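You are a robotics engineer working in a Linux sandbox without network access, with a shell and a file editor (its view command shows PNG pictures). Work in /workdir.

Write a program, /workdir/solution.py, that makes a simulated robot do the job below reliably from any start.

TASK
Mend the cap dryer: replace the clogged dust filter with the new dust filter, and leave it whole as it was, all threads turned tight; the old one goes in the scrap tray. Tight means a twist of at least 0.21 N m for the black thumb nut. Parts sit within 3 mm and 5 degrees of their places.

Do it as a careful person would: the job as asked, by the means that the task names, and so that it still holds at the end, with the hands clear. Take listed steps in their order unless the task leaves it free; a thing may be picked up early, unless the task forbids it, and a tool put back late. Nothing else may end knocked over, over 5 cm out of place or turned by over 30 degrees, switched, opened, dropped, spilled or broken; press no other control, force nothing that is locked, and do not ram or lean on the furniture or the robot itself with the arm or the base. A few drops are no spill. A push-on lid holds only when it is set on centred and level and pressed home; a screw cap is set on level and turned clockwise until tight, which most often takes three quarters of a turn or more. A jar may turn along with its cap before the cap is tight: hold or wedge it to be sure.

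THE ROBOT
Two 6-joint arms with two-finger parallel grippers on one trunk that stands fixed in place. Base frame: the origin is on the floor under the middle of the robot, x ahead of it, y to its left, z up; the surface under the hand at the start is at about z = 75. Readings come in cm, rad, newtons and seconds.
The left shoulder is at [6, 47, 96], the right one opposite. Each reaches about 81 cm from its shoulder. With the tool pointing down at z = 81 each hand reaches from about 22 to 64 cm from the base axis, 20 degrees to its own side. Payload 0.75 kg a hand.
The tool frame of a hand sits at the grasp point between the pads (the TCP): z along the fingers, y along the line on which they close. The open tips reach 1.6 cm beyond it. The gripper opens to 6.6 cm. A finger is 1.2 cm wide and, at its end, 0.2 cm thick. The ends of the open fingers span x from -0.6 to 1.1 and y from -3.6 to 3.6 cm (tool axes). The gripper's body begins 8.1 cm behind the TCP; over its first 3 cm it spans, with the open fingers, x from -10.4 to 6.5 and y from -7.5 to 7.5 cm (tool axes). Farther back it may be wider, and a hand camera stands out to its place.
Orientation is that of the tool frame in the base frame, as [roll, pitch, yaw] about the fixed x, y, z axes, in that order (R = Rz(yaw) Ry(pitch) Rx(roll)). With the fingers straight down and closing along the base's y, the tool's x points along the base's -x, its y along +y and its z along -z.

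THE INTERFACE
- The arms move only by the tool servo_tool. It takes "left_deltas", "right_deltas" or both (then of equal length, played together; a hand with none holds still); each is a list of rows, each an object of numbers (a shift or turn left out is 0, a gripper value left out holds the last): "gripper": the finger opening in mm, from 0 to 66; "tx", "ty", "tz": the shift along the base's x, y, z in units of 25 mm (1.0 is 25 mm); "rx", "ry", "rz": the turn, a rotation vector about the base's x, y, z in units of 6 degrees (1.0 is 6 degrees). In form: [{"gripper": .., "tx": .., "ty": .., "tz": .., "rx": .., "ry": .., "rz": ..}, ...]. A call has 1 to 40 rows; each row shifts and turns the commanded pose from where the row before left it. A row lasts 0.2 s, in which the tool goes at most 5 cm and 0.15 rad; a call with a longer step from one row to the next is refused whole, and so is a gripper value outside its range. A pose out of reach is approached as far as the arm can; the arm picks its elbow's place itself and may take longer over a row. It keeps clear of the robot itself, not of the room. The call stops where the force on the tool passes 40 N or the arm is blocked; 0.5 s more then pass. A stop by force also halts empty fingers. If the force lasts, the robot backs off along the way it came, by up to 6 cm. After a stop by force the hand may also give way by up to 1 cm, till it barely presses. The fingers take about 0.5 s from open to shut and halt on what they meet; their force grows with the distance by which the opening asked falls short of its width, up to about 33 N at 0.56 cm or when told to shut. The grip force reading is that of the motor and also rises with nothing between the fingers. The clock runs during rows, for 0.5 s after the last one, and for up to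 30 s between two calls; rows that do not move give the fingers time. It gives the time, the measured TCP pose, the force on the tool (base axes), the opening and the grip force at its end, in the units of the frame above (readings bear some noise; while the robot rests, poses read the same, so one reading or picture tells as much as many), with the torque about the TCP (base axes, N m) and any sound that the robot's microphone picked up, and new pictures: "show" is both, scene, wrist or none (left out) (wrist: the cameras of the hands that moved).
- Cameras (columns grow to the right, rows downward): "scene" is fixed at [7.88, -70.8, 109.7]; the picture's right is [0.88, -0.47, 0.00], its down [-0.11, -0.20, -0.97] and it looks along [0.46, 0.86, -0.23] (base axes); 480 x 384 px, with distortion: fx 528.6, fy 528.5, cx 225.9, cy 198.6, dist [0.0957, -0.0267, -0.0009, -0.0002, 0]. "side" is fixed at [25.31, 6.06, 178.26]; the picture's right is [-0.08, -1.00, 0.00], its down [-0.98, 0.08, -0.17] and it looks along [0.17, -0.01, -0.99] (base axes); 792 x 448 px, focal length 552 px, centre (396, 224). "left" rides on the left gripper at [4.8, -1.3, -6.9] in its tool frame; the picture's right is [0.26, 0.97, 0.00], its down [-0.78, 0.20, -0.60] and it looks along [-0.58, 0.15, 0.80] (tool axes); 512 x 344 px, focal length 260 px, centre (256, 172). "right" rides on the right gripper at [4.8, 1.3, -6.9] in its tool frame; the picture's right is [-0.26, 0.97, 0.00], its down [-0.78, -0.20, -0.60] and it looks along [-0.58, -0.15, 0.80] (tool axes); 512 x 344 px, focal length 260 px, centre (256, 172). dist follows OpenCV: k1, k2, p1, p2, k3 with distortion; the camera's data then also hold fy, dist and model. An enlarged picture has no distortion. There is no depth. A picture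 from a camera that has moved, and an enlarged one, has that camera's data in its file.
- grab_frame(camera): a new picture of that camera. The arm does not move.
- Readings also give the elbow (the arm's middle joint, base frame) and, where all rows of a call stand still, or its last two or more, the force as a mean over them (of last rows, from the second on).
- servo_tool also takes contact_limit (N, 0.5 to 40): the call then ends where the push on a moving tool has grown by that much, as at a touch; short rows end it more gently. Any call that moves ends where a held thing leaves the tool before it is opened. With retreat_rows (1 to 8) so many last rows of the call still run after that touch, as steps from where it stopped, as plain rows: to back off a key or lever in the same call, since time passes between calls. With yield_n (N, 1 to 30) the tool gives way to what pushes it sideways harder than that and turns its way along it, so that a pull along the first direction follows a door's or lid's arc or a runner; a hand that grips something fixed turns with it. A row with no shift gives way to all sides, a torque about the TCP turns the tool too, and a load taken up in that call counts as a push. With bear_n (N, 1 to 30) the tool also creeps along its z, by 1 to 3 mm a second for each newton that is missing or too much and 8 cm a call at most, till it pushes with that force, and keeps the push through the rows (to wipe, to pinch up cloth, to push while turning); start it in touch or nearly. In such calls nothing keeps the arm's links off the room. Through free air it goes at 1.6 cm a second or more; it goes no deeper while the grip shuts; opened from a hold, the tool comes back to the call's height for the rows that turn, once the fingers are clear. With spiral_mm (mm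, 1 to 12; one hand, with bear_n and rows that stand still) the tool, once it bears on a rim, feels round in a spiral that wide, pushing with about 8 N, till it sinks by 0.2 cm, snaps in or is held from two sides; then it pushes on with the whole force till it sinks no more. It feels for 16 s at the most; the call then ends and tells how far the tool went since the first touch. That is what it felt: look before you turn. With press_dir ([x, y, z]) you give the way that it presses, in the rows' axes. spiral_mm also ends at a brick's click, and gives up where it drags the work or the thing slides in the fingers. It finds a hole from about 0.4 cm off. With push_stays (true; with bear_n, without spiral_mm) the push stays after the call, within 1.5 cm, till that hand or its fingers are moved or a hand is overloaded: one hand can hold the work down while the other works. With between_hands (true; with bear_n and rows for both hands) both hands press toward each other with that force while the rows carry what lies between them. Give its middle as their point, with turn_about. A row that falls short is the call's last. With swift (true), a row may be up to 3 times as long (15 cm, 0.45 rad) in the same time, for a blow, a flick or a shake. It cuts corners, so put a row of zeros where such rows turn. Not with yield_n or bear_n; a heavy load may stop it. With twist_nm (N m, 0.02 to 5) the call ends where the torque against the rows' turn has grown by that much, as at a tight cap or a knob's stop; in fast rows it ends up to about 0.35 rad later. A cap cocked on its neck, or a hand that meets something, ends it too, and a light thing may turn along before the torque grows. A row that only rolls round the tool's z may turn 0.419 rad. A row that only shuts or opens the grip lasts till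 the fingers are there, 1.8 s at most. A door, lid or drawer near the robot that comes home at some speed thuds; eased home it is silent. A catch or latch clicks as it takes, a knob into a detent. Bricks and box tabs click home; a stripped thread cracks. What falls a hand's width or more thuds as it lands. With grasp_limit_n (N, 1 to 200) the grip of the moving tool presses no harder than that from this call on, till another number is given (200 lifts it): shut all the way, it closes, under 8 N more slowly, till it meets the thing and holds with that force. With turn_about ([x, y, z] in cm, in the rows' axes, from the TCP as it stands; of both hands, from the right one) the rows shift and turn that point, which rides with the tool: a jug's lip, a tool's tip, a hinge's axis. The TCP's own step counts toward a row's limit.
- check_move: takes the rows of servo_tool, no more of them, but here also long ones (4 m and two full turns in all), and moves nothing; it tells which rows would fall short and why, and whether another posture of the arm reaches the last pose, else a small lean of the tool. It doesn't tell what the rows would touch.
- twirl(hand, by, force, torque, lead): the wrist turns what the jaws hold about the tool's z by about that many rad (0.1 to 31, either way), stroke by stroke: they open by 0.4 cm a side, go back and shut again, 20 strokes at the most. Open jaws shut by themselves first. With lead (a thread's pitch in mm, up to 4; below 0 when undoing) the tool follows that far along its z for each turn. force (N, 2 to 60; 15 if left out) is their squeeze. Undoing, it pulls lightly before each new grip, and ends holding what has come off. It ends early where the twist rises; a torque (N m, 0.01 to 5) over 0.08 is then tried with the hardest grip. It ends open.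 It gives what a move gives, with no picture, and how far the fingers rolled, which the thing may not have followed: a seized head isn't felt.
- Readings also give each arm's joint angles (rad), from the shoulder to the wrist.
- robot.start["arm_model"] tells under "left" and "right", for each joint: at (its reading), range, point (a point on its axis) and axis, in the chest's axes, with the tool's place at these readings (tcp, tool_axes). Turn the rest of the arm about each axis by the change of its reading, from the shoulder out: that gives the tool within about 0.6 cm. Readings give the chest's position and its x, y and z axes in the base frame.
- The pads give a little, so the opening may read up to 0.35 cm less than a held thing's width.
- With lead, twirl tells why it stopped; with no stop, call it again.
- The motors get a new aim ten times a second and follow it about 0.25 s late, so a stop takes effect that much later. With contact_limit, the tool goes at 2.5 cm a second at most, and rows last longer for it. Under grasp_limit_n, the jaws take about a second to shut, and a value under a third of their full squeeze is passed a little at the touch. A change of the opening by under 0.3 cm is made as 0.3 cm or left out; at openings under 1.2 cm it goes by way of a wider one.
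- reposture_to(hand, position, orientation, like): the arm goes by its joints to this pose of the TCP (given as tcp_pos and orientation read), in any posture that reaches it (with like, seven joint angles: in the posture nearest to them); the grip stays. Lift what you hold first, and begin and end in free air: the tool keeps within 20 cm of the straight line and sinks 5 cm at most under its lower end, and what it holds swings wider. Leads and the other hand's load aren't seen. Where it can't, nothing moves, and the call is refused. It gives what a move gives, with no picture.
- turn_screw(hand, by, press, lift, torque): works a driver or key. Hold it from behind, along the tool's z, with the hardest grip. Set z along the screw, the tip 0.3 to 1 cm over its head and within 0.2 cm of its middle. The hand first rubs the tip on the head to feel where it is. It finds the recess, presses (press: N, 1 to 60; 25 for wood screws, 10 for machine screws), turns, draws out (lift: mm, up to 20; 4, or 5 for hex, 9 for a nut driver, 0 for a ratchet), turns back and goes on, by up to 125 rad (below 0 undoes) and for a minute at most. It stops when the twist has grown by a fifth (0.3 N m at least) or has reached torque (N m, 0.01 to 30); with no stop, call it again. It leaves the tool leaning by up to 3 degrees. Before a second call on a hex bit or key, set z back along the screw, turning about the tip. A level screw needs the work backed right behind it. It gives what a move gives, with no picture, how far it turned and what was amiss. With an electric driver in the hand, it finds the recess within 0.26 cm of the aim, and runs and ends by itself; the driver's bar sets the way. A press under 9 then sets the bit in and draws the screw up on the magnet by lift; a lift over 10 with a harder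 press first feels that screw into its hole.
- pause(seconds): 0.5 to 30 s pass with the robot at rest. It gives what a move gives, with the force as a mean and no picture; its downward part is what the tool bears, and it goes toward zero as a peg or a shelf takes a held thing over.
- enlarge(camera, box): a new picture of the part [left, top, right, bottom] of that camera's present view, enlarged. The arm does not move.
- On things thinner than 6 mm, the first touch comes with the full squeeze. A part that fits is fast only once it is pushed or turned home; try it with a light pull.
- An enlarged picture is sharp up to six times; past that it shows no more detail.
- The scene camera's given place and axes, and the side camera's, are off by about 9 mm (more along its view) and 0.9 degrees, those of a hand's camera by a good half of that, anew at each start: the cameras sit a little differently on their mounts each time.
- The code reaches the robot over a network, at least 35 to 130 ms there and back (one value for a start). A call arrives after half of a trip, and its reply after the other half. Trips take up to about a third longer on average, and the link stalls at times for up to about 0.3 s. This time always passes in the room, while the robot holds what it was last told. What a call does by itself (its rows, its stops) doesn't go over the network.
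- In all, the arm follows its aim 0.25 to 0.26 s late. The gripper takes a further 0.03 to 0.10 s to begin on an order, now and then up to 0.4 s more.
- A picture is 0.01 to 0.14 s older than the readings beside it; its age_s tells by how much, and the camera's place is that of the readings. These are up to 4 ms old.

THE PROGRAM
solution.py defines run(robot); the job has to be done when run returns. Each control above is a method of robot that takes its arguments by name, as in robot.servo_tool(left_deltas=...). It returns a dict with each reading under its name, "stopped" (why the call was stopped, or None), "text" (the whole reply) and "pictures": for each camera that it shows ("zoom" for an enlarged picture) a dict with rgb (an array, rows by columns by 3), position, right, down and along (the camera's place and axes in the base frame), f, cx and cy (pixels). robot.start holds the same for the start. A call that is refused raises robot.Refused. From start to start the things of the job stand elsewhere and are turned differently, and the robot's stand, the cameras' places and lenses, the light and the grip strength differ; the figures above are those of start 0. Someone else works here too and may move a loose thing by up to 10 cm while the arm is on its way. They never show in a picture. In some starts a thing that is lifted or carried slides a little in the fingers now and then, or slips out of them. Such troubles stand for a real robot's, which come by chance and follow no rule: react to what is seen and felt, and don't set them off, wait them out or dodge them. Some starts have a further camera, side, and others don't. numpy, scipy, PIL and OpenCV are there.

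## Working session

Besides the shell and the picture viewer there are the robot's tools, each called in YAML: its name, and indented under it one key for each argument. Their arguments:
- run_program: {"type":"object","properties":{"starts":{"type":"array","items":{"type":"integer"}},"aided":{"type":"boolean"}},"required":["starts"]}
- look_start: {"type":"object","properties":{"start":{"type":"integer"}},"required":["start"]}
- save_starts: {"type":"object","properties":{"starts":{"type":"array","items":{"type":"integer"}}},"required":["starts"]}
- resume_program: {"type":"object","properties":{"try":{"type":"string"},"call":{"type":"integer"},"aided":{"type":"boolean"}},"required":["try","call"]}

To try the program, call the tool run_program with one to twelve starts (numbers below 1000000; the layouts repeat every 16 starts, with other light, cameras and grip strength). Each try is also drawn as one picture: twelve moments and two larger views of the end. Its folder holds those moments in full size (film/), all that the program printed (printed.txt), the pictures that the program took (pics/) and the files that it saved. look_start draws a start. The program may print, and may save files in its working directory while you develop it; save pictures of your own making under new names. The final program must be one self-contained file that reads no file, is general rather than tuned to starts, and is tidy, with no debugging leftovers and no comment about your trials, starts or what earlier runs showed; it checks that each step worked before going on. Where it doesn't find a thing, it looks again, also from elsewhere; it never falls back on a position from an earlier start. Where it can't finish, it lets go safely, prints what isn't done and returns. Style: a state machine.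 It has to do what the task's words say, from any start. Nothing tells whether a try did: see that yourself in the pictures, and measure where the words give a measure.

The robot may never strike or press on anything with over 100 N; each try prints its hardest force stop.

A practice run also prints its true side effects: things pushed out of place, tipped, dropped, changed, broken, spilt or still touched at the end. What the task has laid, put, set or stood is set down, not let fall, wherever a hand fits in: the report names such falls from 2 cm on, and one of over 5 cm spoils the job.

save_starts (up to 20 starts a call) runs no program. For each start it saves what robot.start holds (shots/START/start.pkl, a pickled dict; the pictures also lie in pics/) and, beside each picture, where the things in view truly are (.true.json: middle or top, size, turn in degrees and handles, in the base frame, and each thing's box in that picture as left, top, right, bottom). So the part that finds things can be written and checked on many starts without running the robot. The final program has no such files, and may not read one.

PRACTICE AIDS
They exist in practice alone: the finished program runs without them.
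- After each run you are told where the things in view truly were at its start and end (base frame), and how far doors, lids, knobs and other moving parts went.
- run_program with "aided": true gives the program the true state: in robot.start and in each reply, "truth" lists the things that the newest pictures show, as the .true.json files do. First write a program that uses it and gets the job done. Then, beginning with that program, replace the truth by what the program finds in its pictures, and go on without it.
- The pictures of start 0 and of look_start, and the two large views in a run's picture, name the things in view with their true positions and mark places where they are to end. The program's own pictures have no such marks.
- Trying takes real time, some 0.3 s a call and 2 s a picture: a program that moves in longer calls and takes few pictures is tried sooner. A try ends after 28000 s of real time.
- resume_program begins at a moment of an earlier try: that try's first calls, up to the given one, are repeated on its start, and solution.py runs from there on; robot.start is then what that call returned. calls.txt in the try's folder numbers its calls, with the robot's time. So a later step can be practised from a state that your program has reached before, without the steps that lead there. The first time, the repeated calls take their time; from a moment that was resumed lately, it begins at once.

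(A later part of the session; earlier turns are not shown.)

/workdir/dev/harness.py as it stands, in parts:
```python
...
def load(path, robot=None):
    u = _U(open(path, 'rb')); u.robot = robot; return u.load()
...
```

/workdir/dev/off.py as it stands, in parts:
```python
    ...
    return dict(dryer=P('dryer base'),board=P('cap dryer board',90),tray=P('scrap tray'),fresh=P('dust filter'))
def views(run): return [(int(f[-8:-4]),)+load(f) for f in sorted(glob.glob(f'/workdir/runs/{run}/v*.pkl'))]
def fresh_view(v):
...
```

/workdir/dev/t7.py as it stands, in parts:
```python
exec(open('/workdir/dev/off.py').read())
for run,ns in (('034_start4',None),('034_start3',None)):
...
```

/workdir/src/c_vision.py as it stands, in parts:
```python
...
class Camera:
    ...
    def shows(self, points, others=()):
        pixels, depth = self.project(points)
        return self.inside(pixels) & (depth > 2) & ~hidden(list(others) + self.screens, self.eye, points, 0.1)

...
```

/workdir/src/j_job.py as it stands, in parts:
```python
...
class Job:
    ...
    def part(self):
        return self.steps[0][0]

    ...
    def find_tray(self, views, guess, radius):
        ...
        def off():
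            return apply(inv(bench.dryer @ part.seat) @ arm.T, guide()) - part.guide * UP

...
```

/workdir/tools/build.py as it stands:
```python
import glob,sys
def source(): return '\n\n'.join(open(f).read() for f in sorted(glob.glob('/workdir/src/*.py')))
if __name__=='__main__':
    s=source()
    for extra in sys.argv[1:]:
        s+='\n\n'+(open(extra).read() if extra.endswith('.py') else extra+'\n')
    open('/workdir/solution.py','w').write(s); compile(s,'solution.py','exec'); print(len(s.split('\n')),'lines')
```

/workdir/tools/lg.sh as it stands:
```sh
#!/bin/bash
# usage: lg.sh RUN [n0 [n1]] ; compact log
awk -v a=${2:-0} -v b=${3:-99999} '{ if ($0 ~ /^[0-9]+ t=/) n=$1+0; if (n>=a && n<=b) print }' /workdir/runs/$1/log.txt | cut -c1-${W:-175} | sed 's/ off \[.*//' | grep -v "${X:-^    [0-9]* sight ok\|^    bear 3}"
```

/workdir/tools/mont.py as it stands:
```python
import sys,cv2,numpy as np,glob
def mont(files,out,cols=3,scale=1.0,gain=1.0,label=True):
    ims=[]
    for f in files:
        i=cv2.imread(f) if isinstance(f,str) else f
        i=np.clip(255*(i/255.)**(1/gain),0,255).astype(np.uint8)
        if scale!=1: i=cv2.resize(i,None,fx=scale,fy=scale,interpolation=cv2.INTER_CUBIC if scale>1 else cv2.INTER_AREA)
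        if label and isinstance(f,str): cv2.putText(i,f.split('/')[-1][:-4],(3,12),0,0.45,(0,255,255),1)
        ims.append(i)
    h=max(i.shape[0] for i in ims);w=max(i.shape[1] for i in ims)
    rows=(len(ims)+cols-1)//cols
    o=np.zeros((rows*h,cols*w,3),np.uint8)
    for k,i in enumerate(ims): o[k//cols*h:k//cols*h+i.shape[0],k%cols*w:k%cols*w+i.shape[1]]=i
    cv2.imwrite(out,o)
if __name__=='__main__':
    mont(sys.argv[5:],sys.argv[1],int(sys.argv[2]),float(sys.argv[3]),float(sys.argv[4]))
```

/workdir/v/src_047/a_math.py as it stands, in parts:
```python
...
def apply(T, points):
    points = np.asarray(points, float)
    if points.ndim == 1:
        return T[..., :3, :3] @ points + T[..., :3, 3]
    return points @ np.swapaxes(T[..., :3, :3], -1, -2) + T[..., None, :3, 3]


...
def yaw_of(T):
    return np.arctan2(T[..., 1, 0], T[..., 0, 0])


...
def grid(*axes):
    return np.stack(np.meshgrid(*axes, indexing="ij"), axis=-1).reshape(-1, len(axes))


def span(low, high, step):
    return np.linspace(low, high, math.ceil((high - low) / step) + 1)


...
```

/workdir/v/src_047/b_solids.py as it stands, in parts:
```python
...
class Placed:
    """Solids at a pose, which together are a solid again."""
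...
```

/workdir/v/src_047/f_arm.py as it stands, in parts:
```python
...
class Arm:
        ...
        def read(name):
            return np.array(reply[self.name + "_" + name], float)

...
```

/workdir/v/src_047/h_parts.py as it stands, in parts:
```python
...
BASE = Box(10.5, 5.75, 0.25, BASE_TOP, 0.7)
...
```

```bash
cd /workdir && for r in 166 162; do echo == $r; grep -n -E "^[0-9]+ t=.*clogged" runs/047_start$r/log.txt | cut -c1-130; done; awk '/CARRY clogged/{f=1} /PLAN new dust/{f=0} f' runs/047_start166/log.txt | grep -v "bear 3" | cut -c1-190 | tail -22
```

```text
== 166
201:549 t=1086 real=1087 CHOOSE clogged dust filter 
202:549 t=1086 real=1087 LOOK_ROUND clogged dust filter 
206:553 t=1093 real=1093 PLAN clogged dust filter 
207:553 t=1093 real=1095 APPROACH clogged dust filter left -> BOARD lean 10
210:560 t=1105 real=1102 GRASP clogged dust filter 
212:566 t=1112 real=1106 LIFT clogged dust filter 
214:571 t=1118 real=1112 CARRY clogged dust filter 
215:579 t=1134 real=1120 SET_DOWN clogged dust filter 
220:584 t=1141 real=1128 RELEASE clogged dust filter 
222:589 t=1146 real=1131 CHOOSE clogged dust filter 
223:589 t=1146 real=1131 LOOK_ROUND clogged dust filter 
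227:593 t=1153 real=1137 PLAN clogged dust filter 
228:594 t=1158 real=1139 APPROACH clogged dust filter right -> TRAY lean 5
231:601 t=1168 real=1147 GRASP clogged dust filter 
233:609 t=1177 real=1152 LIFT clogged dust filter 
235:613 t=1180 real=1155 CARRY clogged dust filter 
236:619 t=1196 real=1165 SET_DOWN clogged dust filter 
242:627 t=1207 real=1176 RELEASE clogged dust filter 
244:632 t=1211 real=1180 CHOOSE clogged dust filter 
== 162
256:753 t=1416 real=1508 CHOOSE clogged dust filter 
257:753 t=1416 real=1508 LOOK_ROUND clogged dust filter 
262:757 t=1423 real=1516 PLAN clogged dust filter 
263:758 t=1435 real=1520 APPROACH clogged dust filter right -> TRAY lean 35
266:765 t=1448 real=1531 GRASP clogged dust filter 
268:770 t=1455 real=1537 LIFT clogged dust filter 
270:775 t=1461 real=1546 CARRY clogged dust filter 
271:783 t=1484 real=1560 SET_DOWN clogged dust filter 
277:791 t=1494 real=1570 RELEASE clogged dust filter 
279:796 t=1498 real=1574 CHOOSE clogged dust filter 
    593 find_loose 0.85/223 [ 0.    0.01 -0.18] [-0.  -0.4  0. ] at [31.37 19.74 75.62] tilt 0.4 0.5s
593 t=1153 real=1137 PLAN clogged dust filter 
594 t=1158 real=1139 APPROACH clogged dust filter right -> TRAY lean 5
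    598 find_loose 0.97/203 [-0.45  0.16  0.29] [-0.2  0.  -0. ] at [28.64 -1.72 76.09] tilt 0.2 0.7s
    601 find_loose 0.98/229 [-0.04  0.03  0.3 ] [-0.3  0.1 -0. ] at [28.6 -1.7 76.1] tilt 0.3 0.8s
601 t=1168 real=1147 GRASP clogged dust filter 
    605 find_loose 0.98/246 [-0.04  0.02  0.26] [-0.3  0.1  0. ] at [28.56 -1.68 76.06] tilt 0.3 0.6s
609 t=1177 real=1152 LIFT clogged dust filter 
    613 inspect_hold 0.98/212 [ 0.03 -0.03  0.  ] [-0.  -0.2  0. ] at [28.57 -1.6  78.64] tilt 0.4 0.5s
613 t=1180 real=1155 CARRY clogged dust filter 
619 t=1196 real=1165 SET_DOWN clogged dust filter 
    621 inspect_hold 0.93/205 [-0.03 -0.02  0.03] [-0.3  0.3 -0. ] at [ 50.48 -19.79  80.98] tilt 1.1 0.4s
    625 inspect_hold 0.98/217 [0.01 0.01 0.  ] [ 0.3 -0.4 -0. ] at [ 50.64 -19.64  76.84] tilt 0.4 0.6s
    pressed [ 0.11  0.09 -0.5 ] [ 0.2 -0.2  0. ] part in dryer [-28.89  -6.74   0.38] F [ 0.3 -0.5  6.3] 5.3s
627 t=1207 real=1176 RELEASE clogged dust filter 
    632 find_loose 0.93/203 [-0.01 -0.14  0.06] [-0.9  0.6 -0. ] at [ 50.75 -19.68  76.4 ] tilt 0.4 0.5s
632 t=1211 real=1180 CHOOSE clogged dust filter 
632 t=1211 real=1180 CHOOSE new dust filter 
632 t=1211 real=1180 LOOK_ROUND new dust filter 
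    637 sight ok 0.80/24 tool rel [-0.   -0.01  0.01] [-0.  0. -0.] dryer [48.89 10.07 75.96] 80.5 off [ 0.6 -0.3  0.4 -1.6 -0.3  1.6]
    637 find_loose 0.85/143 [ 0.01 -0.02 -0.01] [-0.1 -0.3 -0.1] at [29.78 32.93 75.79] tilt 0.4 0.6s
    637 find_loose 0.91/163 [ 0.   -0.01 -0.17] [-0.3 -0.   0. ] at [31.37 19.73 75.63] tilt 0.3 0.4s
```

```bash
cd /workdir && cat > /tmp/t1.py <<'EOF'
exec(open('/workdir/dev/off.py').read())
run=sys.argv[1]; last=None
for f in sorted(glob.glob(f'/workdir/runs/{run}/v*.pkl')):
    v,j=load(f); b=j.bench
    if b.tray is None: continue
    pts=apply(b.tray,grid(span(-6,6,1),span(-6,6,1),[2.0]))
    if v.shows(pts,[Placed([BASE],b.dryer)]).mean()<0.45: continue
    T0=b.tray; ok=j.find_tray([v],T0,8.0)
    if ok:
        p=b.tray[:2,3]
        print(f[-8:-4],j.state.name,j.arm.name,j.part.name if j.steps else '',p)
EOF
python3 /tmp/t1.py 047_start166 | awk 'NR%2==0' | tail -50; python3 /tmp/t1.py 047_start162 | awk 'NR%2==0'| tail -40
```

```text
0035 APPROACH left dome cage [ 50.72 -19.18]
0047 LIFT left dome cage [ 50.71 -19.58]
0264 DRAW_OFF right first thumb nut [ 50.32 -19.17]
0436 APPROACH left air hood [ 49.93 -18.36]
0589 RELEASE left clogged dust filter [ 49.09 -20.75]
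0625 SET_DOWN right clogged dust filter [ 51.13 -18.79]
0797 PEEK left air hood [ 51.13 -18.79]
1495 LOOK_ROUND right dome cage [ 54.73 -18.46]
1524 SEAT left dome cage [ 53.53 -18.44]
1542 RELEASE left dome cage [ 53.54 -18.04]
0035 APPROACH left dome cage [ 50.8 -14.6]
0047 LIFT left dome cage [ 50.4 -14.6]
0075 UNSCREW right first thumb nut [ 50.8 -15. ]
0172 DRAW_OFF right first thumb nut [ 50.8 -15.4]
0198 DRAW_OFF right first thumb nut [ 50.8 -15. ]
0221 DRAW_OFF right first thumb nut [ 50.8 -15. ]
0245 DRAW_OFF right first thumb nut [ 50.8 -15. ]
0270 DRAW_OFF right first thumb nut [ 50.8 -15. ]
0295 DRAW_OFF right first thumb nut [ 50.8 -14.6]
0318 DRAW_OFF right first thumb nut [ 50.8 -14.6]
0344 DRAW_OFF right first thumb nut [ 50.8 -14.6]
0369 DRAW_OFF right first thumb nut [ 50.8 -14.2]
0384 DRAW_OFF right first thumb nut [ 50.4 -14.2]
0640 APPROACH left air hood [ 51.2 -14.2]
0648 GRASP left air hood [ 50.8 -13.8]
0676 LOOK_ROUND left filter guard [ 50.4 -14.2]
0789 SET_DOWN right clogged dust filter [ 50.8 -14.2]
0847 LOOK_ROUND left charcoal filter [ 50.8 -14.6]
0961 SEAT left air hood [ 50.8 -13.4]
1233 SCREW right first thumb nut [ 51.2 -14.6]
1246 SCREW right first thumb nut [ 50.8 -13.8]
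1253 SCREW right first thumb nut [ 50.8 -13.8]
1265 SCREW right first thumb nut [ 50.8 -13.8]
1274 HAUL_BACK right first thumb nut [ 50.8 -13.8]
1300 HAUL_BACK right first thumb nut [ 52.4 -13.8]
1308 SCREW right first thumb nut [ 52.4 -14.2]
1316 HAUL_BACK right first thumb nut [ 52.4 -13.8]
1347 SCREW right first thumb nut [ 53.6 -13.4]
1355 SCREW right first thumb nut [ 53.6 -13. ]
1372 SCREW right first thumb nut [ 53.6 -13. ]
1382 SCREW right first thumb nut [ 53.6 -13. ]
1448 LOOK_ROUND right dome cage [ 53.2 -13.8]
```

```bash
cd /workdir && X="bear 3" W=190 tools/lg.sh 047_start162 1215 1400; sed -n '/^127[0-9] /,/^1301 /p' runs/047_start162/rows.txt | cut -c1-230
```

```text
1222 t=2272 real=2291 RELEASE first thumb nut 
    1227 sight ok 0.78/87 tool rel [0.04 0.   0.03] [-0. -0.  0.] dryer [46.14  8.23 75.77] 84.8
    1227 <genexpr> 0.71/37 [0.1  0.02 0.27] [-0.1  0.5 -0. ] at [45.5   0.09 82.66] tilt 0.5 0.4s
1227 t=2277 real=2297 CHOOSE first thumb nut 
1227 t=2277 real=2297 SCREW first thumb nut 
    strokes right lean 14
    1233 sight ok 0.77/95 tool rel [ 0.04  0.12 -0.26] [ 0.2  0.2 -0.2] dryer [46.14  8.22 75.77] 84.9
    1236 sight ok 0.84/98 tool rel [ 0.   -0.   -0.01] [-0.  -0.  -0.1] dryer [46.15  8.23 75.77] 84.9
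    wind [0.8 1. ] {'play': 0.0} out 6.08 rise 0.62 nut-axis [ 0.13 -0.04  0.  ] [ 0.13 -0.04  0.  ] droop 0.43 t 2322 
    wind [0.8 3. ] {'play': 0.0} out 5.70 rise 0.63 nut-axis [-0.06  0.03  0.51] [0.07 0.03 0.08] droop 0.60 t 2335 
    wind [0.8]  out 5.20 rise 0.60 nut-axis [ 0.26 -0.13  0.39] [-0.1  -0.44 -0.17] droop 0.39 t 2352 
    wind [0.8]  out 4.70 rise 0.53 nut-axis [-0.16 -0.12 -0.46] [ 0.02 -0.42  0.3 ] droop 0.45 t 2370 
    wind [0.8]  out 4.20 rise 0.48 nut-axis [-0.24 -0.42  0.09] [-0.24 -0.42  0.09] droop 0.28 t 2384 
    wind [0.8]  out 3.70 rise 0.44 nut-axis [-0.22 -0.15 -0.34] [ 0.   -0.3   0.28] droop 0.42 t 2401 
1272 t=2401 real=2391 HAUL_BACK first thumb nut 
    1300 see_nut 0.29/23 [ 0.04 -0.01 -0.  ] [ 0. -0.  0.] at [46.92 -0.95 82.05] tilt 0.0 0.3s
    see_nut failed 0.2948717948717949
1300 t=2432 real=2428 RECOVER first thumb nut !!!!!! the first thumb nut doesn't show on its stud
1302 t=2437 real=2432 SEARCH first thumb nut 
    1305 sight ok 0.79/76 tool rel [-0.97 -0.04  0.04] [-0.2  0.1 -0. ] dryer [47.43  8.12 75.77] 86.6
    1305 find_loose 0.00/0 [0. 0. 0.] [0. 0. 0.] at [50.64 30.66 75.8 ] tilt 0.0 0.3s
    1305 find_loose 0.00/0 [0. 0. 0.] [0. 0. 0.] at [50.64 30.66 75.8 ] tilt 0.0 0.8s
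    1305 <genexpr> 0.80/43 [0.02 0.08 0.  ] [ 0.3  0.  -0. ] at [46.97  0.01 82.06] tilt 0.3 0.3s
    1305 <genexpr> 0.59/34 [ 0.31 -0.19 -0.23] [-0.1  0.4  0. ] at [47.25 -0.26 83.32] tilt 0.4 0.2s
1305 t=2440 real=2445 CHOOSE first thumb nut 
1305 t=2440 real=2445 SCREW first thumb nut 
    strokes right lean 14
    1308 sight ok 0.70/86 tool rel [-0.    0.07 -0.  ] [ 0.1 -0.   0.1] dryer [47.44  8.16 75.77] 86.7
    1311 sight ok 0.80/97 tool rel [-0.04  0.01 -0.02] [-0.  -0.1 -0. ] dryer [47.46  8.23 75.75] 86.7
1314 t=2468 real=2463 HAUL_BACK first thumb nut 
1344 t=2503 real=2504 CHOOSE first thumb nut 
1344 t=2503 real=2504 SCREW first thumb nut 
    strokes right lean 17
    1347 sight ok 0.69/102 tool rel [-0.01 -0.02  0.03] [-0.1  0.  -0.1] dryer [49.03  7.48 75.75] 91.9
    1350 sight ok 0.70/86 tool rel [-0.01 -0.01 -0.02] [-0.  0.  0.] dryer [49.04  7.48 75.75] 92.0
    wind [0.8]  out 3.20 rise 0.28 nut-axis [ 0.26 -0.12  0.35] [0.36 0.14 0.15] droop 0.46 t 2538 
    wind [0.8]  out 2.70 rise 0.25 nut-axis [0.08 0.05 0.56] [-0.12 -0.23 -0.17] droop 0.35 t 2555 
    wind [0.8]  out 2.20 rise 0.19 nut-axis [-0.03 -0.35 -0.18] [-0.03 -0.35 -0.18] droop 0.48 t 2568 
    wind [0.8]  out 1.70 rise 0.15 nut-axis [ 0.13 -0.12  0.24] [-0.04 -0.32  0.06] droop 0.41 t 2583 
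    wind [0.8]  out 1.20 rise 0.10 nut-axis [-0.07 -0.14 -0.17] [-0.07 -0.14 -0.17] droop 0.15 t 2598 
    wind [0.8]  out 0.70 rise 0.05 nut-axis [-0.34 -0.26 -0.54] [-0.05 -0.3  -0.1 ] droop 0.34 t 2615 
    wind [0.8]  out 0.20 rise 0.00 nut-axis [-0.25 -0.02  0.36] [-0.25 -0.17 -0.27] droop 0.26 t 2632 
1392 t=2632 real=2607 TIGHTEN first thumb nut 
    wrench () 0.0635427700601073
    wrench () 0.4142830683892107
    wrench () 0.3633197813092267
1270 2388.8 r 1 [-0.22  0.02 -0.31 -0.31  0.51  0.29]   | [45.45, -0.02, 84.04] F [-11.3, -12.4, -0.1] M [0.08, -0.14, -0.02] w 3.76 q [0.829, 0.925, 0.0, 0.845, 0.145, 1.155, 1.93] 
1271 2389.6 r 1 [ 0.22  0.18  1.4   0.92 -1.21 -0.41]   | [45.6, -0.02, 84.15] F [-4.4, -4.4, -3.5] M [0.24, -0.15, -0.04] w 3.76 q [0.829, 0.925, 0.0, 0.841, 0.138, 1.154, 1.937] 
1272 2400.8 r 34 [-0.33 -0.08 -0.34 -0.43  0.52  0.09] 38.0 {'grasp_limit_n': 8.0} | [45.28, 0.06, 84.11] F [11.5, 13.0, -0.1] M [-0.23, 0.15, 0.03] w 3.8 q [0.834, 0.918, 0.0, 0.859, 0.138, 1.145, 1.95] 
1273 2401.6 r 1 [0. 0. 0. 0. 0. 0.]   | [45.28, 0.06, 84.11] F [10.8, 11.9, -1.0] M [-0.22, 0.11, 0.05] w 3.8 q [0.834, 0.916, 0.0, 0.859, 0.138, 1.143, 1.95] 
1275 2405.4 r 5 [ -0.12  -0.23   0.98   2.49   5.04 -22.37]   | [45.2, -0.37, 84.4] F [10.3, 10.7, -3.4] M [-0.07, 0.02, 0.01] w 3.8 q [0.834, 0.885, 0.0, 0.911, 0.129, 1.114, 2.344] 
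1276 2406.3 r 1 [-0.21  0.03 -1.32 -0.46  1.32 -0.26]   | [45.19, -0.36, 84.42] F [-3.4, -4.2, -0.1] M [-0.14, 0.05, 0.03] w 3.8 q [0.834, 0.885, 0.0, 0.911, 0.129, 1.114, 2.356] 
1277 2407.1 r 1 [-0.1   0.15 -0.06  0.28  0.27  0.34]   | [44.99, -0.15, 84.45] F [-7.1, -6.6, 0.8] M [-0.13, 0.07, 0.02] w 3.8 q [0.834, 0.885, 0.0, 0.911, 0.145, 1.114, 2.344] 
1278 2407.9 r 1 [0. 0. 0. 0. 0. 0.]   | [44.99, -0.14, 84.45] F [-6.2, -7.3, 0.8] M [-0.13, 0.01, 0.05] w 3.8 q [0.834, 0.885, 0.0, 0.909, 0.145, 1.112, 2.344] 
1280 2410.8 r 1 [ 0.07 -0.02 -0.02 -0.04 -0.48 -0.05]   | [45.03, -0.13, 84.45] F [-3.3, -3.1, 1.4] M [-0.13, 0.22, 0.06] w 3.8 q [0.834, 0.885, 0.0, 0.909, 0.143, 1.112, 2.344] 
1281 2411.6 r 1 [ 0.1  -0.06  0.04 -0.18 -0.36  0.03]   | [45.17, -0.27, 84.43] F [-5.3, -6.6, 0.4] M [0.01, 0.02, 0.01] w 3.8 q [0.834, 0.885, 0.0, 0.909, 0.131, 1.112, 2.346] 
1282 2412.8 r 1 [0. 0. 0. 0. 0. 0.] 0.0 {'grasp_limit_n': 16.0} | [45.16, -0.25, 84.43] F [-6.2, -5.9, 1.9] M [0.03, 0.1, -0.03] w 2.72 q [0.834, 0.887, 0.0, 0.908, 0.131, 1.112, 2.347] 
1283 2414.2 r 4 [ 1.61 -0.2  -0.18  0.05  0.34 -0.04]   | [45.82, 0.02, 84.4] F [-18.2, -17.6, 2.7] M [0.12, -0.13, 0.0] w 2.72 q [0.827, 0.925, 0.0, 0.833, 0.14, 1.154, 2.334] 
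1284 2415.4 r 3 [ 0.92 -0.5  -0.1  -0.02 -0.22 -0.5 ]   | [46.23, 0.11, 84.38] F [-19.1, -17.3, 4.2] M [0.09, -0.12, 0.0] w 2.72 q [0.82, 0.946, 0.0, 0.796, 0.147, 1.173, 2.318] 
1285 2416.4 r 2 [ 0.47 -0.58  0.65  0.22 -0.62 -1.2 ]   | [46.24, 0.1, 84.38] F [8.5, 15.2, 3.9] M [-0.27, 0.42, 0.12] w 2.72 q [0.82, 0.939, 0.0, 0.808, 0.147, 1.162, 2.33] 
1286 2417.3 r 1 [-0.58  0.86  0.73  0.64 -0.43  0.86]   | [46.23, 0.11, 84.39] F [-1.4, 2.6, -2.2] M [0.02, 0.32, 0.03] w 2.72 q [0.822, 0.939, 0.0, 0.808, 0.143, 1.161, 2.339] 
1287 2418.3 r 1 [0. 0. 0. 0. 0. 0.] 38.0 {'grasp_limit_n': 40.0} | [46.8, -0.34, 84.41] F [-1.0, 1.9, -3.1] M [0.0, 0.06, 0.01] w 3.88 q [0.813, 0.939, 0.0, 0.808, 0.133, 1.159, 2.337] 
1288 2419.1 r 1 [0. 0. 0. 0. 0. 0.]   | [46.8, -0.34, 84.42] F [-0.2, 1.2, -3.2] M [0.01, 0.04, 0.03] w 3.88 q [0.813, 0.939, 0.0, 0.808, 0.133, 1.159, 2.337] 
1290 2422.1 r 2 [-0.62  0.43 -0.45 -0.25  0.52  2.19]   | [46.77, -0.06, 84.85] F [-11.5, -11.5, -0.9] M [0.09, -0.2, -0.01] w 3.84 q [0.813, 0.937, 0.0, 0.796, 0.145, 1.166, 2.306] 
1291 2423.1 r 2 [-0.55  0.16 -0.53 -0.62  0.42  0.16]   | [46.56, 0.07, 84.76] F [4.6, 4.7, 2.3] M [-0.15, 0.23, 0.02] w 3.84 q [0.819, 0.939, 0.0, 0.798, 0.141, 1.166, 2.309] 
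1292 2424.1 r 2 [-0.36  0.06 -0.4  -0.5   0.37  0.46]   | [46.33, 0.08, 84.61] F [-1.4, -2.2, 1.4] M [0.2, -0.11, -0.03] w 3.84 q [0.82, 0.939, 0.0, 0.801, 0.141, 1.169, 2.309] 
1293 2425.5 r 1 [0. 0. 0. 0. 0. 0.] 0.0 {'grasp_limit_n': 16.0} | [46.26, 0.04, 84.49] F [-2.8, -3.8, 2.7] M [0.07, 0.11, 0.03] w 2.72 q [0.822, 0.939, 0.0, 0.803, 0.138, 1.168, 2.309] 
1294 2427.0 r 4 [ 1.68 -0.48 -0.02  0.2  -0.   -0.04]   | [46.64, 0.19, 84.44] F [-19.2, -17.5, 3.0] M [0.13, -0.23, 0.0] w 2.72 q [0.815, 0.981, 0.0, 0.723, 0.15, 1.227, 2.288] 
1295 2428.2 r 3 [ 1.18 -0.51 -0.09  0.5  -0.96 -1.24]   | [47.41, 0.38, 84.39] F [6.4, 10.6, 8.9] M [-0.29, 0.43, 0.11] w 2.72 q [0.808, 0.986, 0.0, 0.717, 0.152, 1.194, 2.29] 
1296 2429.2 r 2 [ 0.31 -0.78  0.87 -0.64  0.11 -0.31]   | [47.36, 0.29, 84.42] F [5.8, 12.0, -1.9] M [0.26, 0.04, -0.04] w 2.72 q [0.806, 0.986, 0.0, 0.719, 0.152, 1.199, 2.288] 
1297 2430.0 r 1 [-0.84  0.62 -0.85 -0.38  0.52  0.87]   | [47.37, 0.16, 84.43] F [-5.0, -0.5, 0.6] M [0.1, 0.22, 0.0] w 2.72 q [0.808, 0.986, 0.0, 0.717, 0.147, 1.206, 2.29] 
1298 2431.0 r 1 [0. 0. 0. 0. 0. 0.] 38.0 {'grasp_limit_n': 40.0} | [48.14, -0.84, 84.3] F [-15.4, -14.4, -0.2] M [0.2, -0.13, -0.05] w 3.84 q [0.789, 0.991, 0.0, 0.707, 0.14, 1.225, 2.288] 
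1299 2431.8 r 1 [0. 0. 0. 0. 0. 0.]   | [48.15, -0.84, 84.3] F [-15.2, -13.9, 0.5] M [0.22, -0.15, 0.01] w 3.84 q [0.789, 0.991, 0.0, 0.707, 0.14, 1.225, 2.288] 
1301 2435.4 r 1 [0. 0. 0. 0. 0. 0.] 41.0 {'grasp_limit_n': 40.0} | [48.36, -0.88, 84.28] F [3.3, 4.1, 2.7] M [-0.17, 0.24, 0.04] w 4.16 q [0.787, 0.993, 0.0, 0.703, 0.14, 1.222, 2.286] 
```

```bash
cd /workdir && find runs/047_start162 -maxdepth 1 -type f ! -name "*.pkl" ! -name "*.jpg" | head; for r in runs/04[0-7]_*; do echo "$r hauls $(grep -c 'HAUL_BACK' $r/log.txt) $(grep -E 'sight ok' $r/log.txt | sed -n '3p;$p' | sed 's/.*dryer \[\([^]]*\)\] \([-0-9.]*\).*/\1 \2 |/' | tr '\n' ' ')"; done
```

```text
runs/047_start162/rows.txt
runs/047_start162/log.txt
runs/047_start162/calls.txt
runs/047_start162/solution.py
runs/047_start162/printed.txt
runs/047_start162/film.png
runs/040_start104 hauls 0 31.38  0.61 75.84 89.5 | 31.87  0.34 75.79 89.4 | 
runs/040_start108 hauls 0 36.52 13.75 75.85 53.3 | 36.52 13.25 75.89 52.7 | 
runs/040_start110 hauls 0 28.69  3.37 75.75 92.1 | 29.27  2.58 75.85 97.0 | 
runs/040_start98 hauls 2 48.08  7.66 75.78 92.9 | 47.23  7.26 75.9  89.4 | 
runs/041_start112 hauls 3 44.94  5.74 75.79 129.9 | 46.38  4.76 75.91 125.6 | 
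runs/041_start115 hauls 1 36.19 -8.93 75.79 81.6 |  37.52 -10.22  75.79 78.9 | 
runs/041_start116 hauls 0 33.9  10.27 75.8  77.5 | 33.53 11.03 75.97 76.1 | 
runs/041_start117 hauls 0 39.39  5.64 75.81 45.9 | 39.31  5.64 75.96 45.9 | 
runs/042_start117 hauls 0 39.36  5.61 75.94 45.8 | 38.82  6.53 75.94 51.1 | 
runs/043_start119 hauls 0 37.14  8.57 75.81 86.7 | 36.55  9.29 75.93 83.1 | 
runs/043_start121 hauls 1 39.5   6.13 75.76 53.5 | 39.21  7.47 75.93 54.9 | 
runs/043_start127 hauls 1 30.94  5.28 75.77 77.6 | 31.45  4.81 75.91 75.3 | 
runs/043_start129 hauls 0 45.83 12.23 75.81 95.3 | 44.72 13.81 75.97 91.4 | 
runs/043_start134 hauls 1 49.51  9.45 75.87 85.6 | 48.19  9.57 76.01 79.2 | 
runs/043_start139 hauls 0 51.66 16.6  75.76 67.5 | 50.83 17.42 75.94 69.3 | 
runs/044_start139 hauls 0 51.06 16.69 75.85 70.5 | 50.8  16.64 75.87 71.3 | 
runs/045_start139 hauls  
runs/046_start144 hauls 3 44.92  5.82 75.82 130.2 | 45.68  4.79 75.91 124.8 | 
runs/046_start146 hauls 1 48.16  7.72 75.78 93.5 | 46.54  8.45 76.   79.8 | 
runs/046_start150 hauls 0 49.22  9.34 75.77 85.5 | 49.31  9.55 75.83 85.6 | 
runs/046_start154 hauls 1 43.5   1.73 75.87 136.1 | 42.72  1.6  76.08 130.6 | 
runs/046_start155 hauls 1 51.61 16.57 75.78 67.7 | 50.79 17.38 75.75 69.9 | 
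runs/046_start157 hauls 0 41.72 28.05 75.82 121.4 | 40.78 29.2  75.76 121.2 | 
runs/047_start161 hauls 0 45.84 12.32 75.85 95.4 | 45.79 12.71 75.93 95.7 | 
runs/047_start162 hauls 3 48.11  7.66 75.8  93.1 | 48.65  7.38 75.78 90.3 | 
runs/047_start163 hauls 0 36.94 -9.14 75.85 81.6 | 36.69 -9.34 75.95 80.9 | 
runs/047_start164 hauls 0 33.86 10.42 75.8  76.7 | 33.64 11.37 75.93 77.1 | 
runs/047_start166 hauls 2 49.37  9.48 75.83 85.5 | 49.26  8.58 75.96 86.7 | 
runs/047_start168 hauls 0 31.39  0.64 75.83 89.5 | 30.97  0.51 75.88 92.6 | grep: runs/045_start139/log.txt: No such file or directory
grep: runs/045_start139/log.txt: No such file or directory
```

```bash
cd /workdir && cat > /tmp/t2.py <<'EOF'
exec(open('/workdir/dev/off.py').read())
import re
for run in ['041_start112','046_start144','040_start98','046_start154','047_start162','047_start166','043_start121','043_start127']:
    L=[re.match(r'(\d+) t=\d+ real=\d+ (\w+) (.*)',l) for l in open(f'/workdir/runs/{run}/log.txt')]; L=[(int(m[1]),m[2],m[3][:10]) for m in L if m]
    print(run); D0=None
    for k,(n,s,p) in enumerate(L):
        if s in('UNSCREW','SCREW','HAUL_BACK','FINISH','TIGHTEN') or (L[k-1][1] in('DRAW_OFF',) and s=='CARRY') or (L[k-1][1]=='TIGHTEN'):
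            j=load(f'/workdir/runs/{run}/s%04d.pkl'%n); D=j.bench.dryer; D0=D if D0 is None else D0
            print('   ',n,s,p,j.arm.name,(D-D0)[:2,3],'%.0f'%np.degrees(yaw_of(D)-yaw_of(D0)),'out %.1f'%j.part.turns_out if j.steps and isinstance(j.part,Nut) else '')
EOF
python3 /tmp/t2.py
```

```text
041_start112
    68 UNSCREW first thum left [0. 0.] 0 
    121 HAUL_BACK first thum right [-0.82 -1.15] -7 out 3.7
    148 UNSCREW first thum right [ 0.29 -0.36] 1 out 3.7
    342 CARRY first thum right [-0.36 -1.66] -10 out 6.2
    360 UNSCREW second thu right [-0.36 -1.66] -10 out 6.2
    457 CARRY second thu left [-0.35 -1.39] -11 out 6.2
    872 SCREW second thu left [-0.63 -1.15] -12 out 6.2
    931 TIGHTEN second thu left [-0.72 -0.95] -12 out 0.2
    995 CHOOSE second thu left [-0.53 -0.86] -12 out 0.2
    1039 SCREW first thum right [-0.38 -1.12] -12 out 6.2
    1076 HAUL_BACK first thum right [-0.4  -1.31] -12 out 3.7
    1126 SCREW first thum right [ 0.82 -0.4 ] -5 out 3.7
    1160 HAUL_BACK first thum right [ 0.58 -1.22] -8 out 1.2
    1207 SCREW first thum right [ 1.11 -0.81] -4 out 1.2
    1231 TIGHTEN first thum right [ 1.11 -0.85] -4 out 0.2
    1298 CHOOSE first thum right [ 1.24 -0.97] -4 out 0.2
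    1347 FINISH   left [ 1.37 -1.14] -4 
046_start144
    67 UNSCREW first thum left [0. 0.] 0 
    192 UNSCREW first thum right [-0.8  -2.07] -11 out 6.2
    232 CARRY first thum right [-0.88 -2.25] -13 out 6.2
    250 UNSCREW second thu right [-0.88 -2.25] -13 out 6.2
    341 CARRY second thu left [-1.   -1.59] -14 out 6.2
    755 SCREW second thu left [-1.19 -1.64] -14 out 6.2
    814 TIGHTEN second thu left [-1.21 -1.44] -13 out 0.2
    873 CHOOSE second thu left [-1.36 -1.41] -12 out 0.2
    920 SCREW first thum right [-1.53 -1.44] -13 out 6.2
    962 HAUL_BACK first thum right [-1.4  -1.52] -13 out 3.7
    981 SCREW first thum right [-0.78 -1.23] -9 out 3.7
    990 HAUL_BACK first thum right [-0.77 -1.28] -9 out 3.7
    1019 SCREW first thum right [ 0.4  -0.47] -2 out 3.7
    1070 HAUL_BACK first thum right [-0.05 -1.35] -9 out 0.7
    1118 SCREW first thum right [ 0.67 -0.75] -3 out 0.7
    1135 TIGHTEN first thum right [ 0.68 -0.76] -3 out 0.2
    1173 CHOOSE first thum right [ 0.59 -0.98] -5 out 0.2
    1266 FINISH   left [ 0.75 -1.14] -5 
040_start98
    68 UNSCREW first thum left [0. 0.] 0 
    227 CARRY first thum right [-2.23 -2.61] -13 out 6.2
    245 UNSCREW second thu right [-2.23 -2.61] -13 out 6.2
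    273 HAUL_BACK second thu left [-2.13 -2.5 ] -15 out 0.7
    304 UNSCREW second thu left [-2.11  0.14] -14 out 0.7
    390 CARRY second thu left [-1.76  0.5 ] -14 out 6.2
    871 SCREW second thu left [-2.16  0.43] -13 out 6.2
    931 TIGHTEN second thu left [-2.3   0.76] -12 out 0.2
    974 CHOOSE second thu left [-2.16  0.86] -12 out 0.2
    1015 SCREW first thum right [-2.31  0.66] -12 out 6.2
    1055 HAUL_BACK first thum right [-2.52  0.31] -13 out 3.7
    1098 SCREW first thum right [-0.77 -0.08] -3 out 3.7
    1132 TIGHTEN first thum right [-0.73 -0.62] -4 out 0.2
    1157 CHOOSE first thum right [-0.55 -0.64] -3 out 0.2
    1215 FINISH   left [-0.62 -0.59] -3 
046_start154
    67 UNSCREW first thum right [0. 0.] 0 
    187 UNSCREW first thum right [-0.37 -1.3 ] -9 out 6.2
    229 CARRY first thum right [-0.33 -1.15] -10 out 6.2
    247 UNSCREW second thu right [-0.33 -1.15] -10 out 6.2
    348 CARRY second thu left [-1.63 -0.26] -9 out 6.2
    748 SCREW second thu left [-2.33 -0.37] -8 out 6.2
    809 TIGHTEN second thu left [-2.43 -0.31] -7 out 0.2
    874 CHOOSE second thu left [-2.56  0.01] -9 out 0.2
    917 SCREW first thum right [-2.58 -0.06] -9 out 6.2
    955 HAUL_BACK first thum right [-2.39 -0.22] -10 out 3.7
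    987 SCREW first thum right [-0.8   0.44] -1 out 3.7
    1031 TIGHTEN first thum right [-0.84 -0.24] -5 out 0.2
    1068 CHOOSE first thum right [-0.9  -0.28] -5 out 0.2
    1126 FINISH   right [-0.86 -0.24] -6 
047_start162
    66 UNSCREW first thum left [0. 0.] 0 
    388 CARRY first thum right [-1.91 -4.11] -8 out 6.2
    406 UNSCREW second thu right [-1.91 -4.11] -8 out 6.2
    428 HAUL_BACK second thu left [-1.55 -4.54] -9 out 0.7
    476 UNSCREW second thu left [-1.14 -0.97] -11 out 0.7
    566 UNSCREW second thu left [-0.95 -0.34] -9 out 5.8
    617 CARRY second thu left [-1.27  0.04] -10 out 6.2
    1023 SCREW second thu left [-1.33  0.08] -9 out 6.2
    1080 TIGHTEN second thu left [-1.54  0.39] -8 out 0.2
    1180 CHOOSE second thu left [-1.56  0.58] -7 out 0.2
    1227 SCREW first thum right [-1.71  0.35] -7 out 6.2
    1272 HAUL_BACK first thum right [-1.91 -0.11] -9 out 3.7
    1305 SCREW first thum right [-0.42  0.24] -6 out 3.7
    1314 HAUL_BACK first thum right [-0.38  0.35] -5 out 3.7
    1344 SCREW first thum right [ 1.2  -0.39] -0 out 3.7
    1392 TIGHTEN first thum right [ 1.19 -0.78] -1 out 0.2
    1444 CHOOSE first thum right [ 1.11 -0.73] -2 out 0.2
    1505 FINISH   left [ 0.8 -0.5] -2 
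047_start166
    68 UNSCREW first thum left [0. 0.] 0 
    264 CARRY first thum right [-1.46 -2.77] -5 out 6.2
    282 UNSCREW second thu right [-1.46 -2.77] -5 out 6.2
    305 HAUL_BACK second thu left [-1.09 -2.77] -5 out 0.7
    326 UNSCREW second thu left [-0.32 -0.28] -7 out 0.7
    410 CARRY second thu left [-0.01  0.39] -7 out 6.2
    883 SCREW second thu left [-0.39  0.23] -4 out 6.2
    947 TIGHTEN second thu left [-0.56  0.4 ] -3 out 0.2
    1076 CHOOSE second thu left [-1.17  0.56] 1 out 0.2
    1129 SCREW first thum right [-1.57  0.39] 1 out 6.2
    1192 HAUL_BACK first thum right [-1.85 -0.45] -1 out 2.7
    1217 SCREW first thum right [-0.61 -0.51] 3 out 2.7
    1250 TIGHTEN first thum right [-0.88 -0.95] 2 out 0.2
    1488 CHOOSE first thum right [-0.24 -1.4 ] 4 out 0.2
    1542 FINISH   left [-0.05 -1.1 ] 2 
043_start121
    66 UNSCREW first thum right [0. 0.] 0 
    169 CARRY first thum right [-0.52 -0.49] -0 out 6.2
    187 UNSCREW second thu right [-0.52 -0.49] -0 out 6.2
    289 CARRY second thu left [-0.6   0.38] 2 out 6.2
    692 SCREW second thu left [-0.3   0.15] 2 out 6.2
    726 HAUL_BACK second thu left [-0.39  0.49] 4 out 3.7
    747 SCREW second thu left [0.44 0.19] -0 out 3.7
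    786 TIGHTEN second thu left [0.38 0.42] 1 out 0.2
    1037 CHOOSE second thu left [0.7  1.09] 2 out 0.2
    1082 SCREW first thum left [0.42 1.21] 3 out 6.2
    1148 TIGHTEN first thum left [0.24 1.28] 2 out 0.2
    1205 CHOOSE first thum left [0.09 1.32] 1 out 0.2
    1321 FINISH   left [-0.14  1.16] 2 
043_start127
    67 UNSCREW first thum right [0. 0.] 0 
    172 CARRY first thum right [ 0.33 -1.24] 3 out 6.2
    190 UNSCREW second thu right [ 0.33 -1.24] 3 out 6.2
    285 CARRY second thu left [ 0.99 -0.73] 1 out 6.2
    681 SCREW second thu left [ 0.9  -0.28] 3 out 6.2
    740 TIGHTEN second thu left [ 0.82 -0.01] 3 out 0.2
    802 CHOOSE second thu left [1.06 0.05] 2 out 0.2
    841 SCREW first thum right [ 0.86 -0.45] 1 out 6.2
    891 HAUL_BACK first thum right [ 0.98 -0.5 ] 2 out 1.7
    912 SCREW first thum right [ 0.27 -0.32] -2 out 1.7
    939 TIGHTEN first thum right [ 0.31 -0.34] -2 out 0.2
    979 CHOOSE first thum right [ 0.46 -0.2 ] -2 out 0.2
    1107 FINISH   left [ 0.37 -0.48] -3 
```

```bash
cd /workdir && X="bear 3" W=170 tools/lg.sh 047_start162 66 390 | grep -v "DRAW_OFF" | cut -c1-150
```

```text
66 t=150 real=200 CHOOSE dome cage 
66 t=150 real=200 CHOOSE first thumb nut 
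66 t=150 real=200 UNSCREW first thumb nut 
    strokes right lean 14
    72 sight ok 0.88/112 tool rel [ 0.12 -0.01 -0.06] [ 0.1 -0.  -0.3] dryer [47.79  7.82 75.82] 92.3
    75 sight ok 0.88/119 tool rel [ 0.04  0.   -0.02] [-0.  -0.  -0.1] dryer [47.77  7.78 75.81] 92.3
    wind [-0.4  3.  40.   0. ]  out 0.19 rise 0.00 nut-axis [ 0.13 -0.18 -0.14] [0.27 0.06 0.26] droop 0.20 t 192 
    wind [-0.8]  out 0.69 rise 0.04 nut-axis [0.3  0.01 0.09] [0.07 0.01 0.08] droop 0.22 t 209 
    wind [-0.8]  out 1.19 rise 0.07 nut-axis [ 0.04 -0.42  0.11] [ 0.06 -0.13  0.07] droop 0.44 t 225 
    wind [-0.8]  out 1.69 rise 0.10 nut-axis [-0.15 -0.57  0.49] [-0.04 -0.34  0.1 ] droop -0.06 t 247 
    wind [-0.8]  out 2.19 rise 0.09 nut-axis [-0.63 -1.51 -0.95] [-0.06 -0.87 -0.82] droop -0.20 t 268 
    wind [-0.8]  out 2.69 rise 0.09 nut-axis [-0.41  0.   -1.05] [-0.05 -0.49 -0.35] droop 0.10 t 285 
    wind [-0.8]  out 3.19 rise 0.13 nut-axis [-0.04 -0.43  0.67] [-0.19 -0.42  0.09] droop 0.41 t 302 
    wind [-0.8]  out 3.69 rise 0.16 nut-axis [ 0.16 -0.54  0.7 ] [-0.1  -0.38 -0.05] droop 0.45 t 318 
    wind [-0.8]  out 4.19 rise 0.20 nut-axis [-0.15 -0.53  0.15] [-0.15 -0.53  0.15] droop 0.49 t 333 
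    wind [-0.8]  out 4.69 rise 0.26 nut-axis [-0.32 -0.62  0.18] [-0.02 -0.21  0.13] droop 0.10 t 353 
    wind [-0.8]  out 5.19 rise 0.24 nut-axis [-0.14 -1.02 -0.79] [-0.08 -0.86 -0.79] droop -0.20 t 375 
    wind [-0.8]  out 5.69 rise 0.24 nut-axis [-0.72  0.28 -0.94] [-0.04 -0.36 -0.37] droop -0.16 t 392 
    wind [-0.8]  out 6.19 rise 0.25 nut-axis [-0.13 -0.42  0.13] [-0.13 -0.42  0.13] droop 0.12 t 406 
    wind [-0.8]  out 6.69 rise 0.29 nut-axis [ 0.03 -0.55  0.65] [-0.1  -0.28  0.2 ] droop 0.19 t 423 
    wind [-0.8]  out 7.19 rise 0.35 nut-axis [ 0.07 -0.42  0.21] [ 0.07 -0.42  0.21] droop 0.32 t 437 
    wind [-0.8  1. ] {'play': 0.3, 'keep_hold': True} out 7.31 rise 0.40 nut-axis [ 0.04 -0.21  0.36] [-0.01 -0.28 -0.05] droop 0.32 t 445 
    172 hangs True rise 0.50 ['0.98/57 d=0.36', '1.00/57 d=0.40', '0.93/53 d=0.48'] Fz -10.2
    wind [-0.8  1. ] {'play': 0.3, 'keep_hold': True} out 7.44 rise 0.39 nut-axis [ 0.05 -0.11  0.62] [-0.03 -0.15  0.23] droop 0.32 t 462 
    185 hangs True rise 0.48 ['0.91/48 d=0.46', '0.89/47 d=0.49', '0.87/46 d=0.51'] Fz -10.8
    wind [-0.8  1. ] {'play': 0.3, 'keep_hold': True} out 7.56 rise 0.41 nut-axis [ 0.58 -0.33  1.05] [-0.   -0.29 -0.12] droop 0.32 t 479 
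    198 hangs True rise 0.43 ['0.92/48 d=0.30', '0.90/47 d=0.40', '0.92/48 d=0.42'] Fz -11.5
    wind [-0.8  1. ] {'play': 0.3, 'keep_hold': True} out 7.69 rise 0.42 nut-axis [ 0.45 -0.23  0.62] [-0.02 -0.16 -0.21] droop 0.32 t 496 
    211 hangs True rise 0.55 ['0.91/52 d=0.39', '0.89/48 d=0.48', '0.87/47 d=0.49'] Fz -10.9
    wind [-0.8  1. ] {'play': 0.3, 'keep_hold': True} out 7.81 rise 0.44 nut-axis [ 0.15 -0.34  0.19] [ 0.15 -0.34  0.19] droop 0.32 t 510 
    221 hangs True rise 0.56 ['0.89/50 d=0.54', '0.98/54 d=0.49', '0.98/52 d=0.51'] Fz -10.1
    wind [-0.8  1. ] {'play': 0.3, 'keep_hold': True} out 7.94 rise 0.47 nut-axis [ 0.33 -0.44  0.64] [-0.05 -0.28 -0.  ] droop 0.32 t 526 
    233 hangs True rise 0.55 ['0.92/48 d=0.47', '0.94/48 d=0.43', '0.91/48 d=0.52'] Fz -8.6
    wind [-0.8  1. ] {'play': 0.3, 'keep_hold': True} out 8.06 rise 0.45 nut-axis [ 0.25 -0.26  0.06] [ 0.01 -0.29  0.14] droop 0.32 t 542 
    245 hangs True rise 0.49 ['0.90/47 d=0.45', '0.98/51 d=0.40', '0.83/45 d=0.49'] Fz -10.6
    wind [-0.8  1. ] {'play': 0.3, 'keep_hold': True} out 8.19 rise 0.46 nut-axis [ 0.34 -0.39  0.53] [-0.31 -0.1  -0.21] droop 0.32 t 559 
    258 hangs True rise 0.58 ['0.91/51 d=0.56', '0.89/49 d=0.58', '0.89/49 d=0.60'] Fz -10.0
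    wind [-0.8  1. ] {'play': 0.3, 'keep_hold': True} out 8.31 rise 0.48 nut-axis [ 0.11 -0.05  0.63] [-0.12 -0.26  0.02] droop 0.32 t 575 
    270 hangs True rise 0.70 ['0.89/51 d=0.64', '0.95/52 d=0.68', '0.92/49 d=0.70'] Fz -12.5
    wind [-0.8  1. ] {'play': 0.3, 'keep_hold': True} out 8.44 rise 0.51 nut-axis [ 0.48 -0.28  0.98] [-0.24 -0.22  0.  ] droop 0.32 t 593 
    283 hangs True rise 0.60 ['0.89/49 d=0.53', '0.96/49 d=0.47', '0.96/49 d=0.49'] Fz -10.3
    wind [-0.8  1. ] {'play': 0.3, 'keep_hold': True} out 8.56 rise 0.51 nut-axis [0.01 0.13 0.66] [-0.24 -0.18 -0.25] droop 0.32 t 609 
    295 hangs True rise 0.79 ['0.91/52 d=0.73', '0.93/53 d=0.77', '0.98/54 d=0.72'] Fz -9.4
    wind [-0.8  1. ] {'play': 0.3, 'keep_hold': True} out 8.69 rise 0.53 nut-axis [ 0.28 -0.46  0.27] [-0.14 -0.18  0.14] droop 0.32 t 624 
    307 hangs True rise 0.77 ['0.80/45 d=0.60', '0.96/50 d=0.67', '0.96/51 d=0.70'] Fz -10.6
    wind [-0.8  1. ] {'play': 0.3, 'keep_hold': True} out 8.81 rise 0.53 nut-axis [ 0.34 -0.12  0.43] [-0.09 -0.17  0.14] droop 0.32 t 640 
    318 hangs True rise 0.57 ['0.92/55 d=0.57', '0.92/54 d=0.59', '0.98/57 d=0.54'] Fz -11.7
    wind [-0.8  1. ] {'play': 0.3, 'keep_hold': True} out 8.94 rise 0.56 nut-axis [ 0.25 -0.29  0.54] [-0.07 -0.31  0.01] droop 0.32 t 658 
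    331 hangs True rise 0.76 ['0.81/47 d=0.59', '0.94/46 d=0.62', '0.96/50 d=0.68'] Fz -10.5
    wind [-0.8  1. ] {'play': 0.3, 'keep_hold': True} out 9.06 rise 0.55 nut-axis [ 0.   -0.2   0.61] [-0.01 -0.05  0.13] droop 0.32 t 675 
    344 hangs True rise 0.68 ['0.86/48 d=0.60', '0.91/51 d=0.65', '0.90/52 d=0.67'] Fz -8.7
    wind [-0.8  1. ] {'play': 0.3, 'keep_hold': True} out 9.19 rise 0.56 nut-axis [-0.3   0.17  0.19] [-0.07 -0.14  0.12] droop 0.32 t 692 
    357 hangs True rise 0.62 ['0.91/48 d=0.55', '0.90/47 d=0.58', '1.00/52 d=0.52'] Fz -12.5
    wind [-0.8  1. ] {'play': 0.3, 'keep_hold': True} out 9.31 rise 0.59 nut-axis [ 0.22 -0.12  0.81] [-0.13 -0.11 -0.06] droop 0.32 t 709 
    369 hangs True rise 0.76 ['0.90/53 d=0.66', '0.93/54 d=0.64', '0.96/55 d=0.67'] Fz -10.1
    wind [-0.8  1. ] {'play': 0.3, 'keep_hold': True} out 9.44 rise 0.60 nut-axis [ 0.22 -0.12  0.52] [-0.14 -0.2  -0.09] droop 0.32 t 726 
    381 hangs False rise 0.95 ['0.91/50 d=0.02', '0.88/46 d=0.10', '0.83/43 d=0.14'] Fz -3.9
    384 hangs False rise 2.54 ['0.92/59 d=0.05', '0.56/33 d=0.37', '0.57/25 d=3.20'] Fz -5.0
    388 inspect_hold 0.86/60 [ 0.04 -0.01 -0.02] [0.2 0.2 0. ] at [45.22 -4.45 85.32] tilt 0.4 0.2s
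388 t=737 real=850 CARRY first thumb nut 
```

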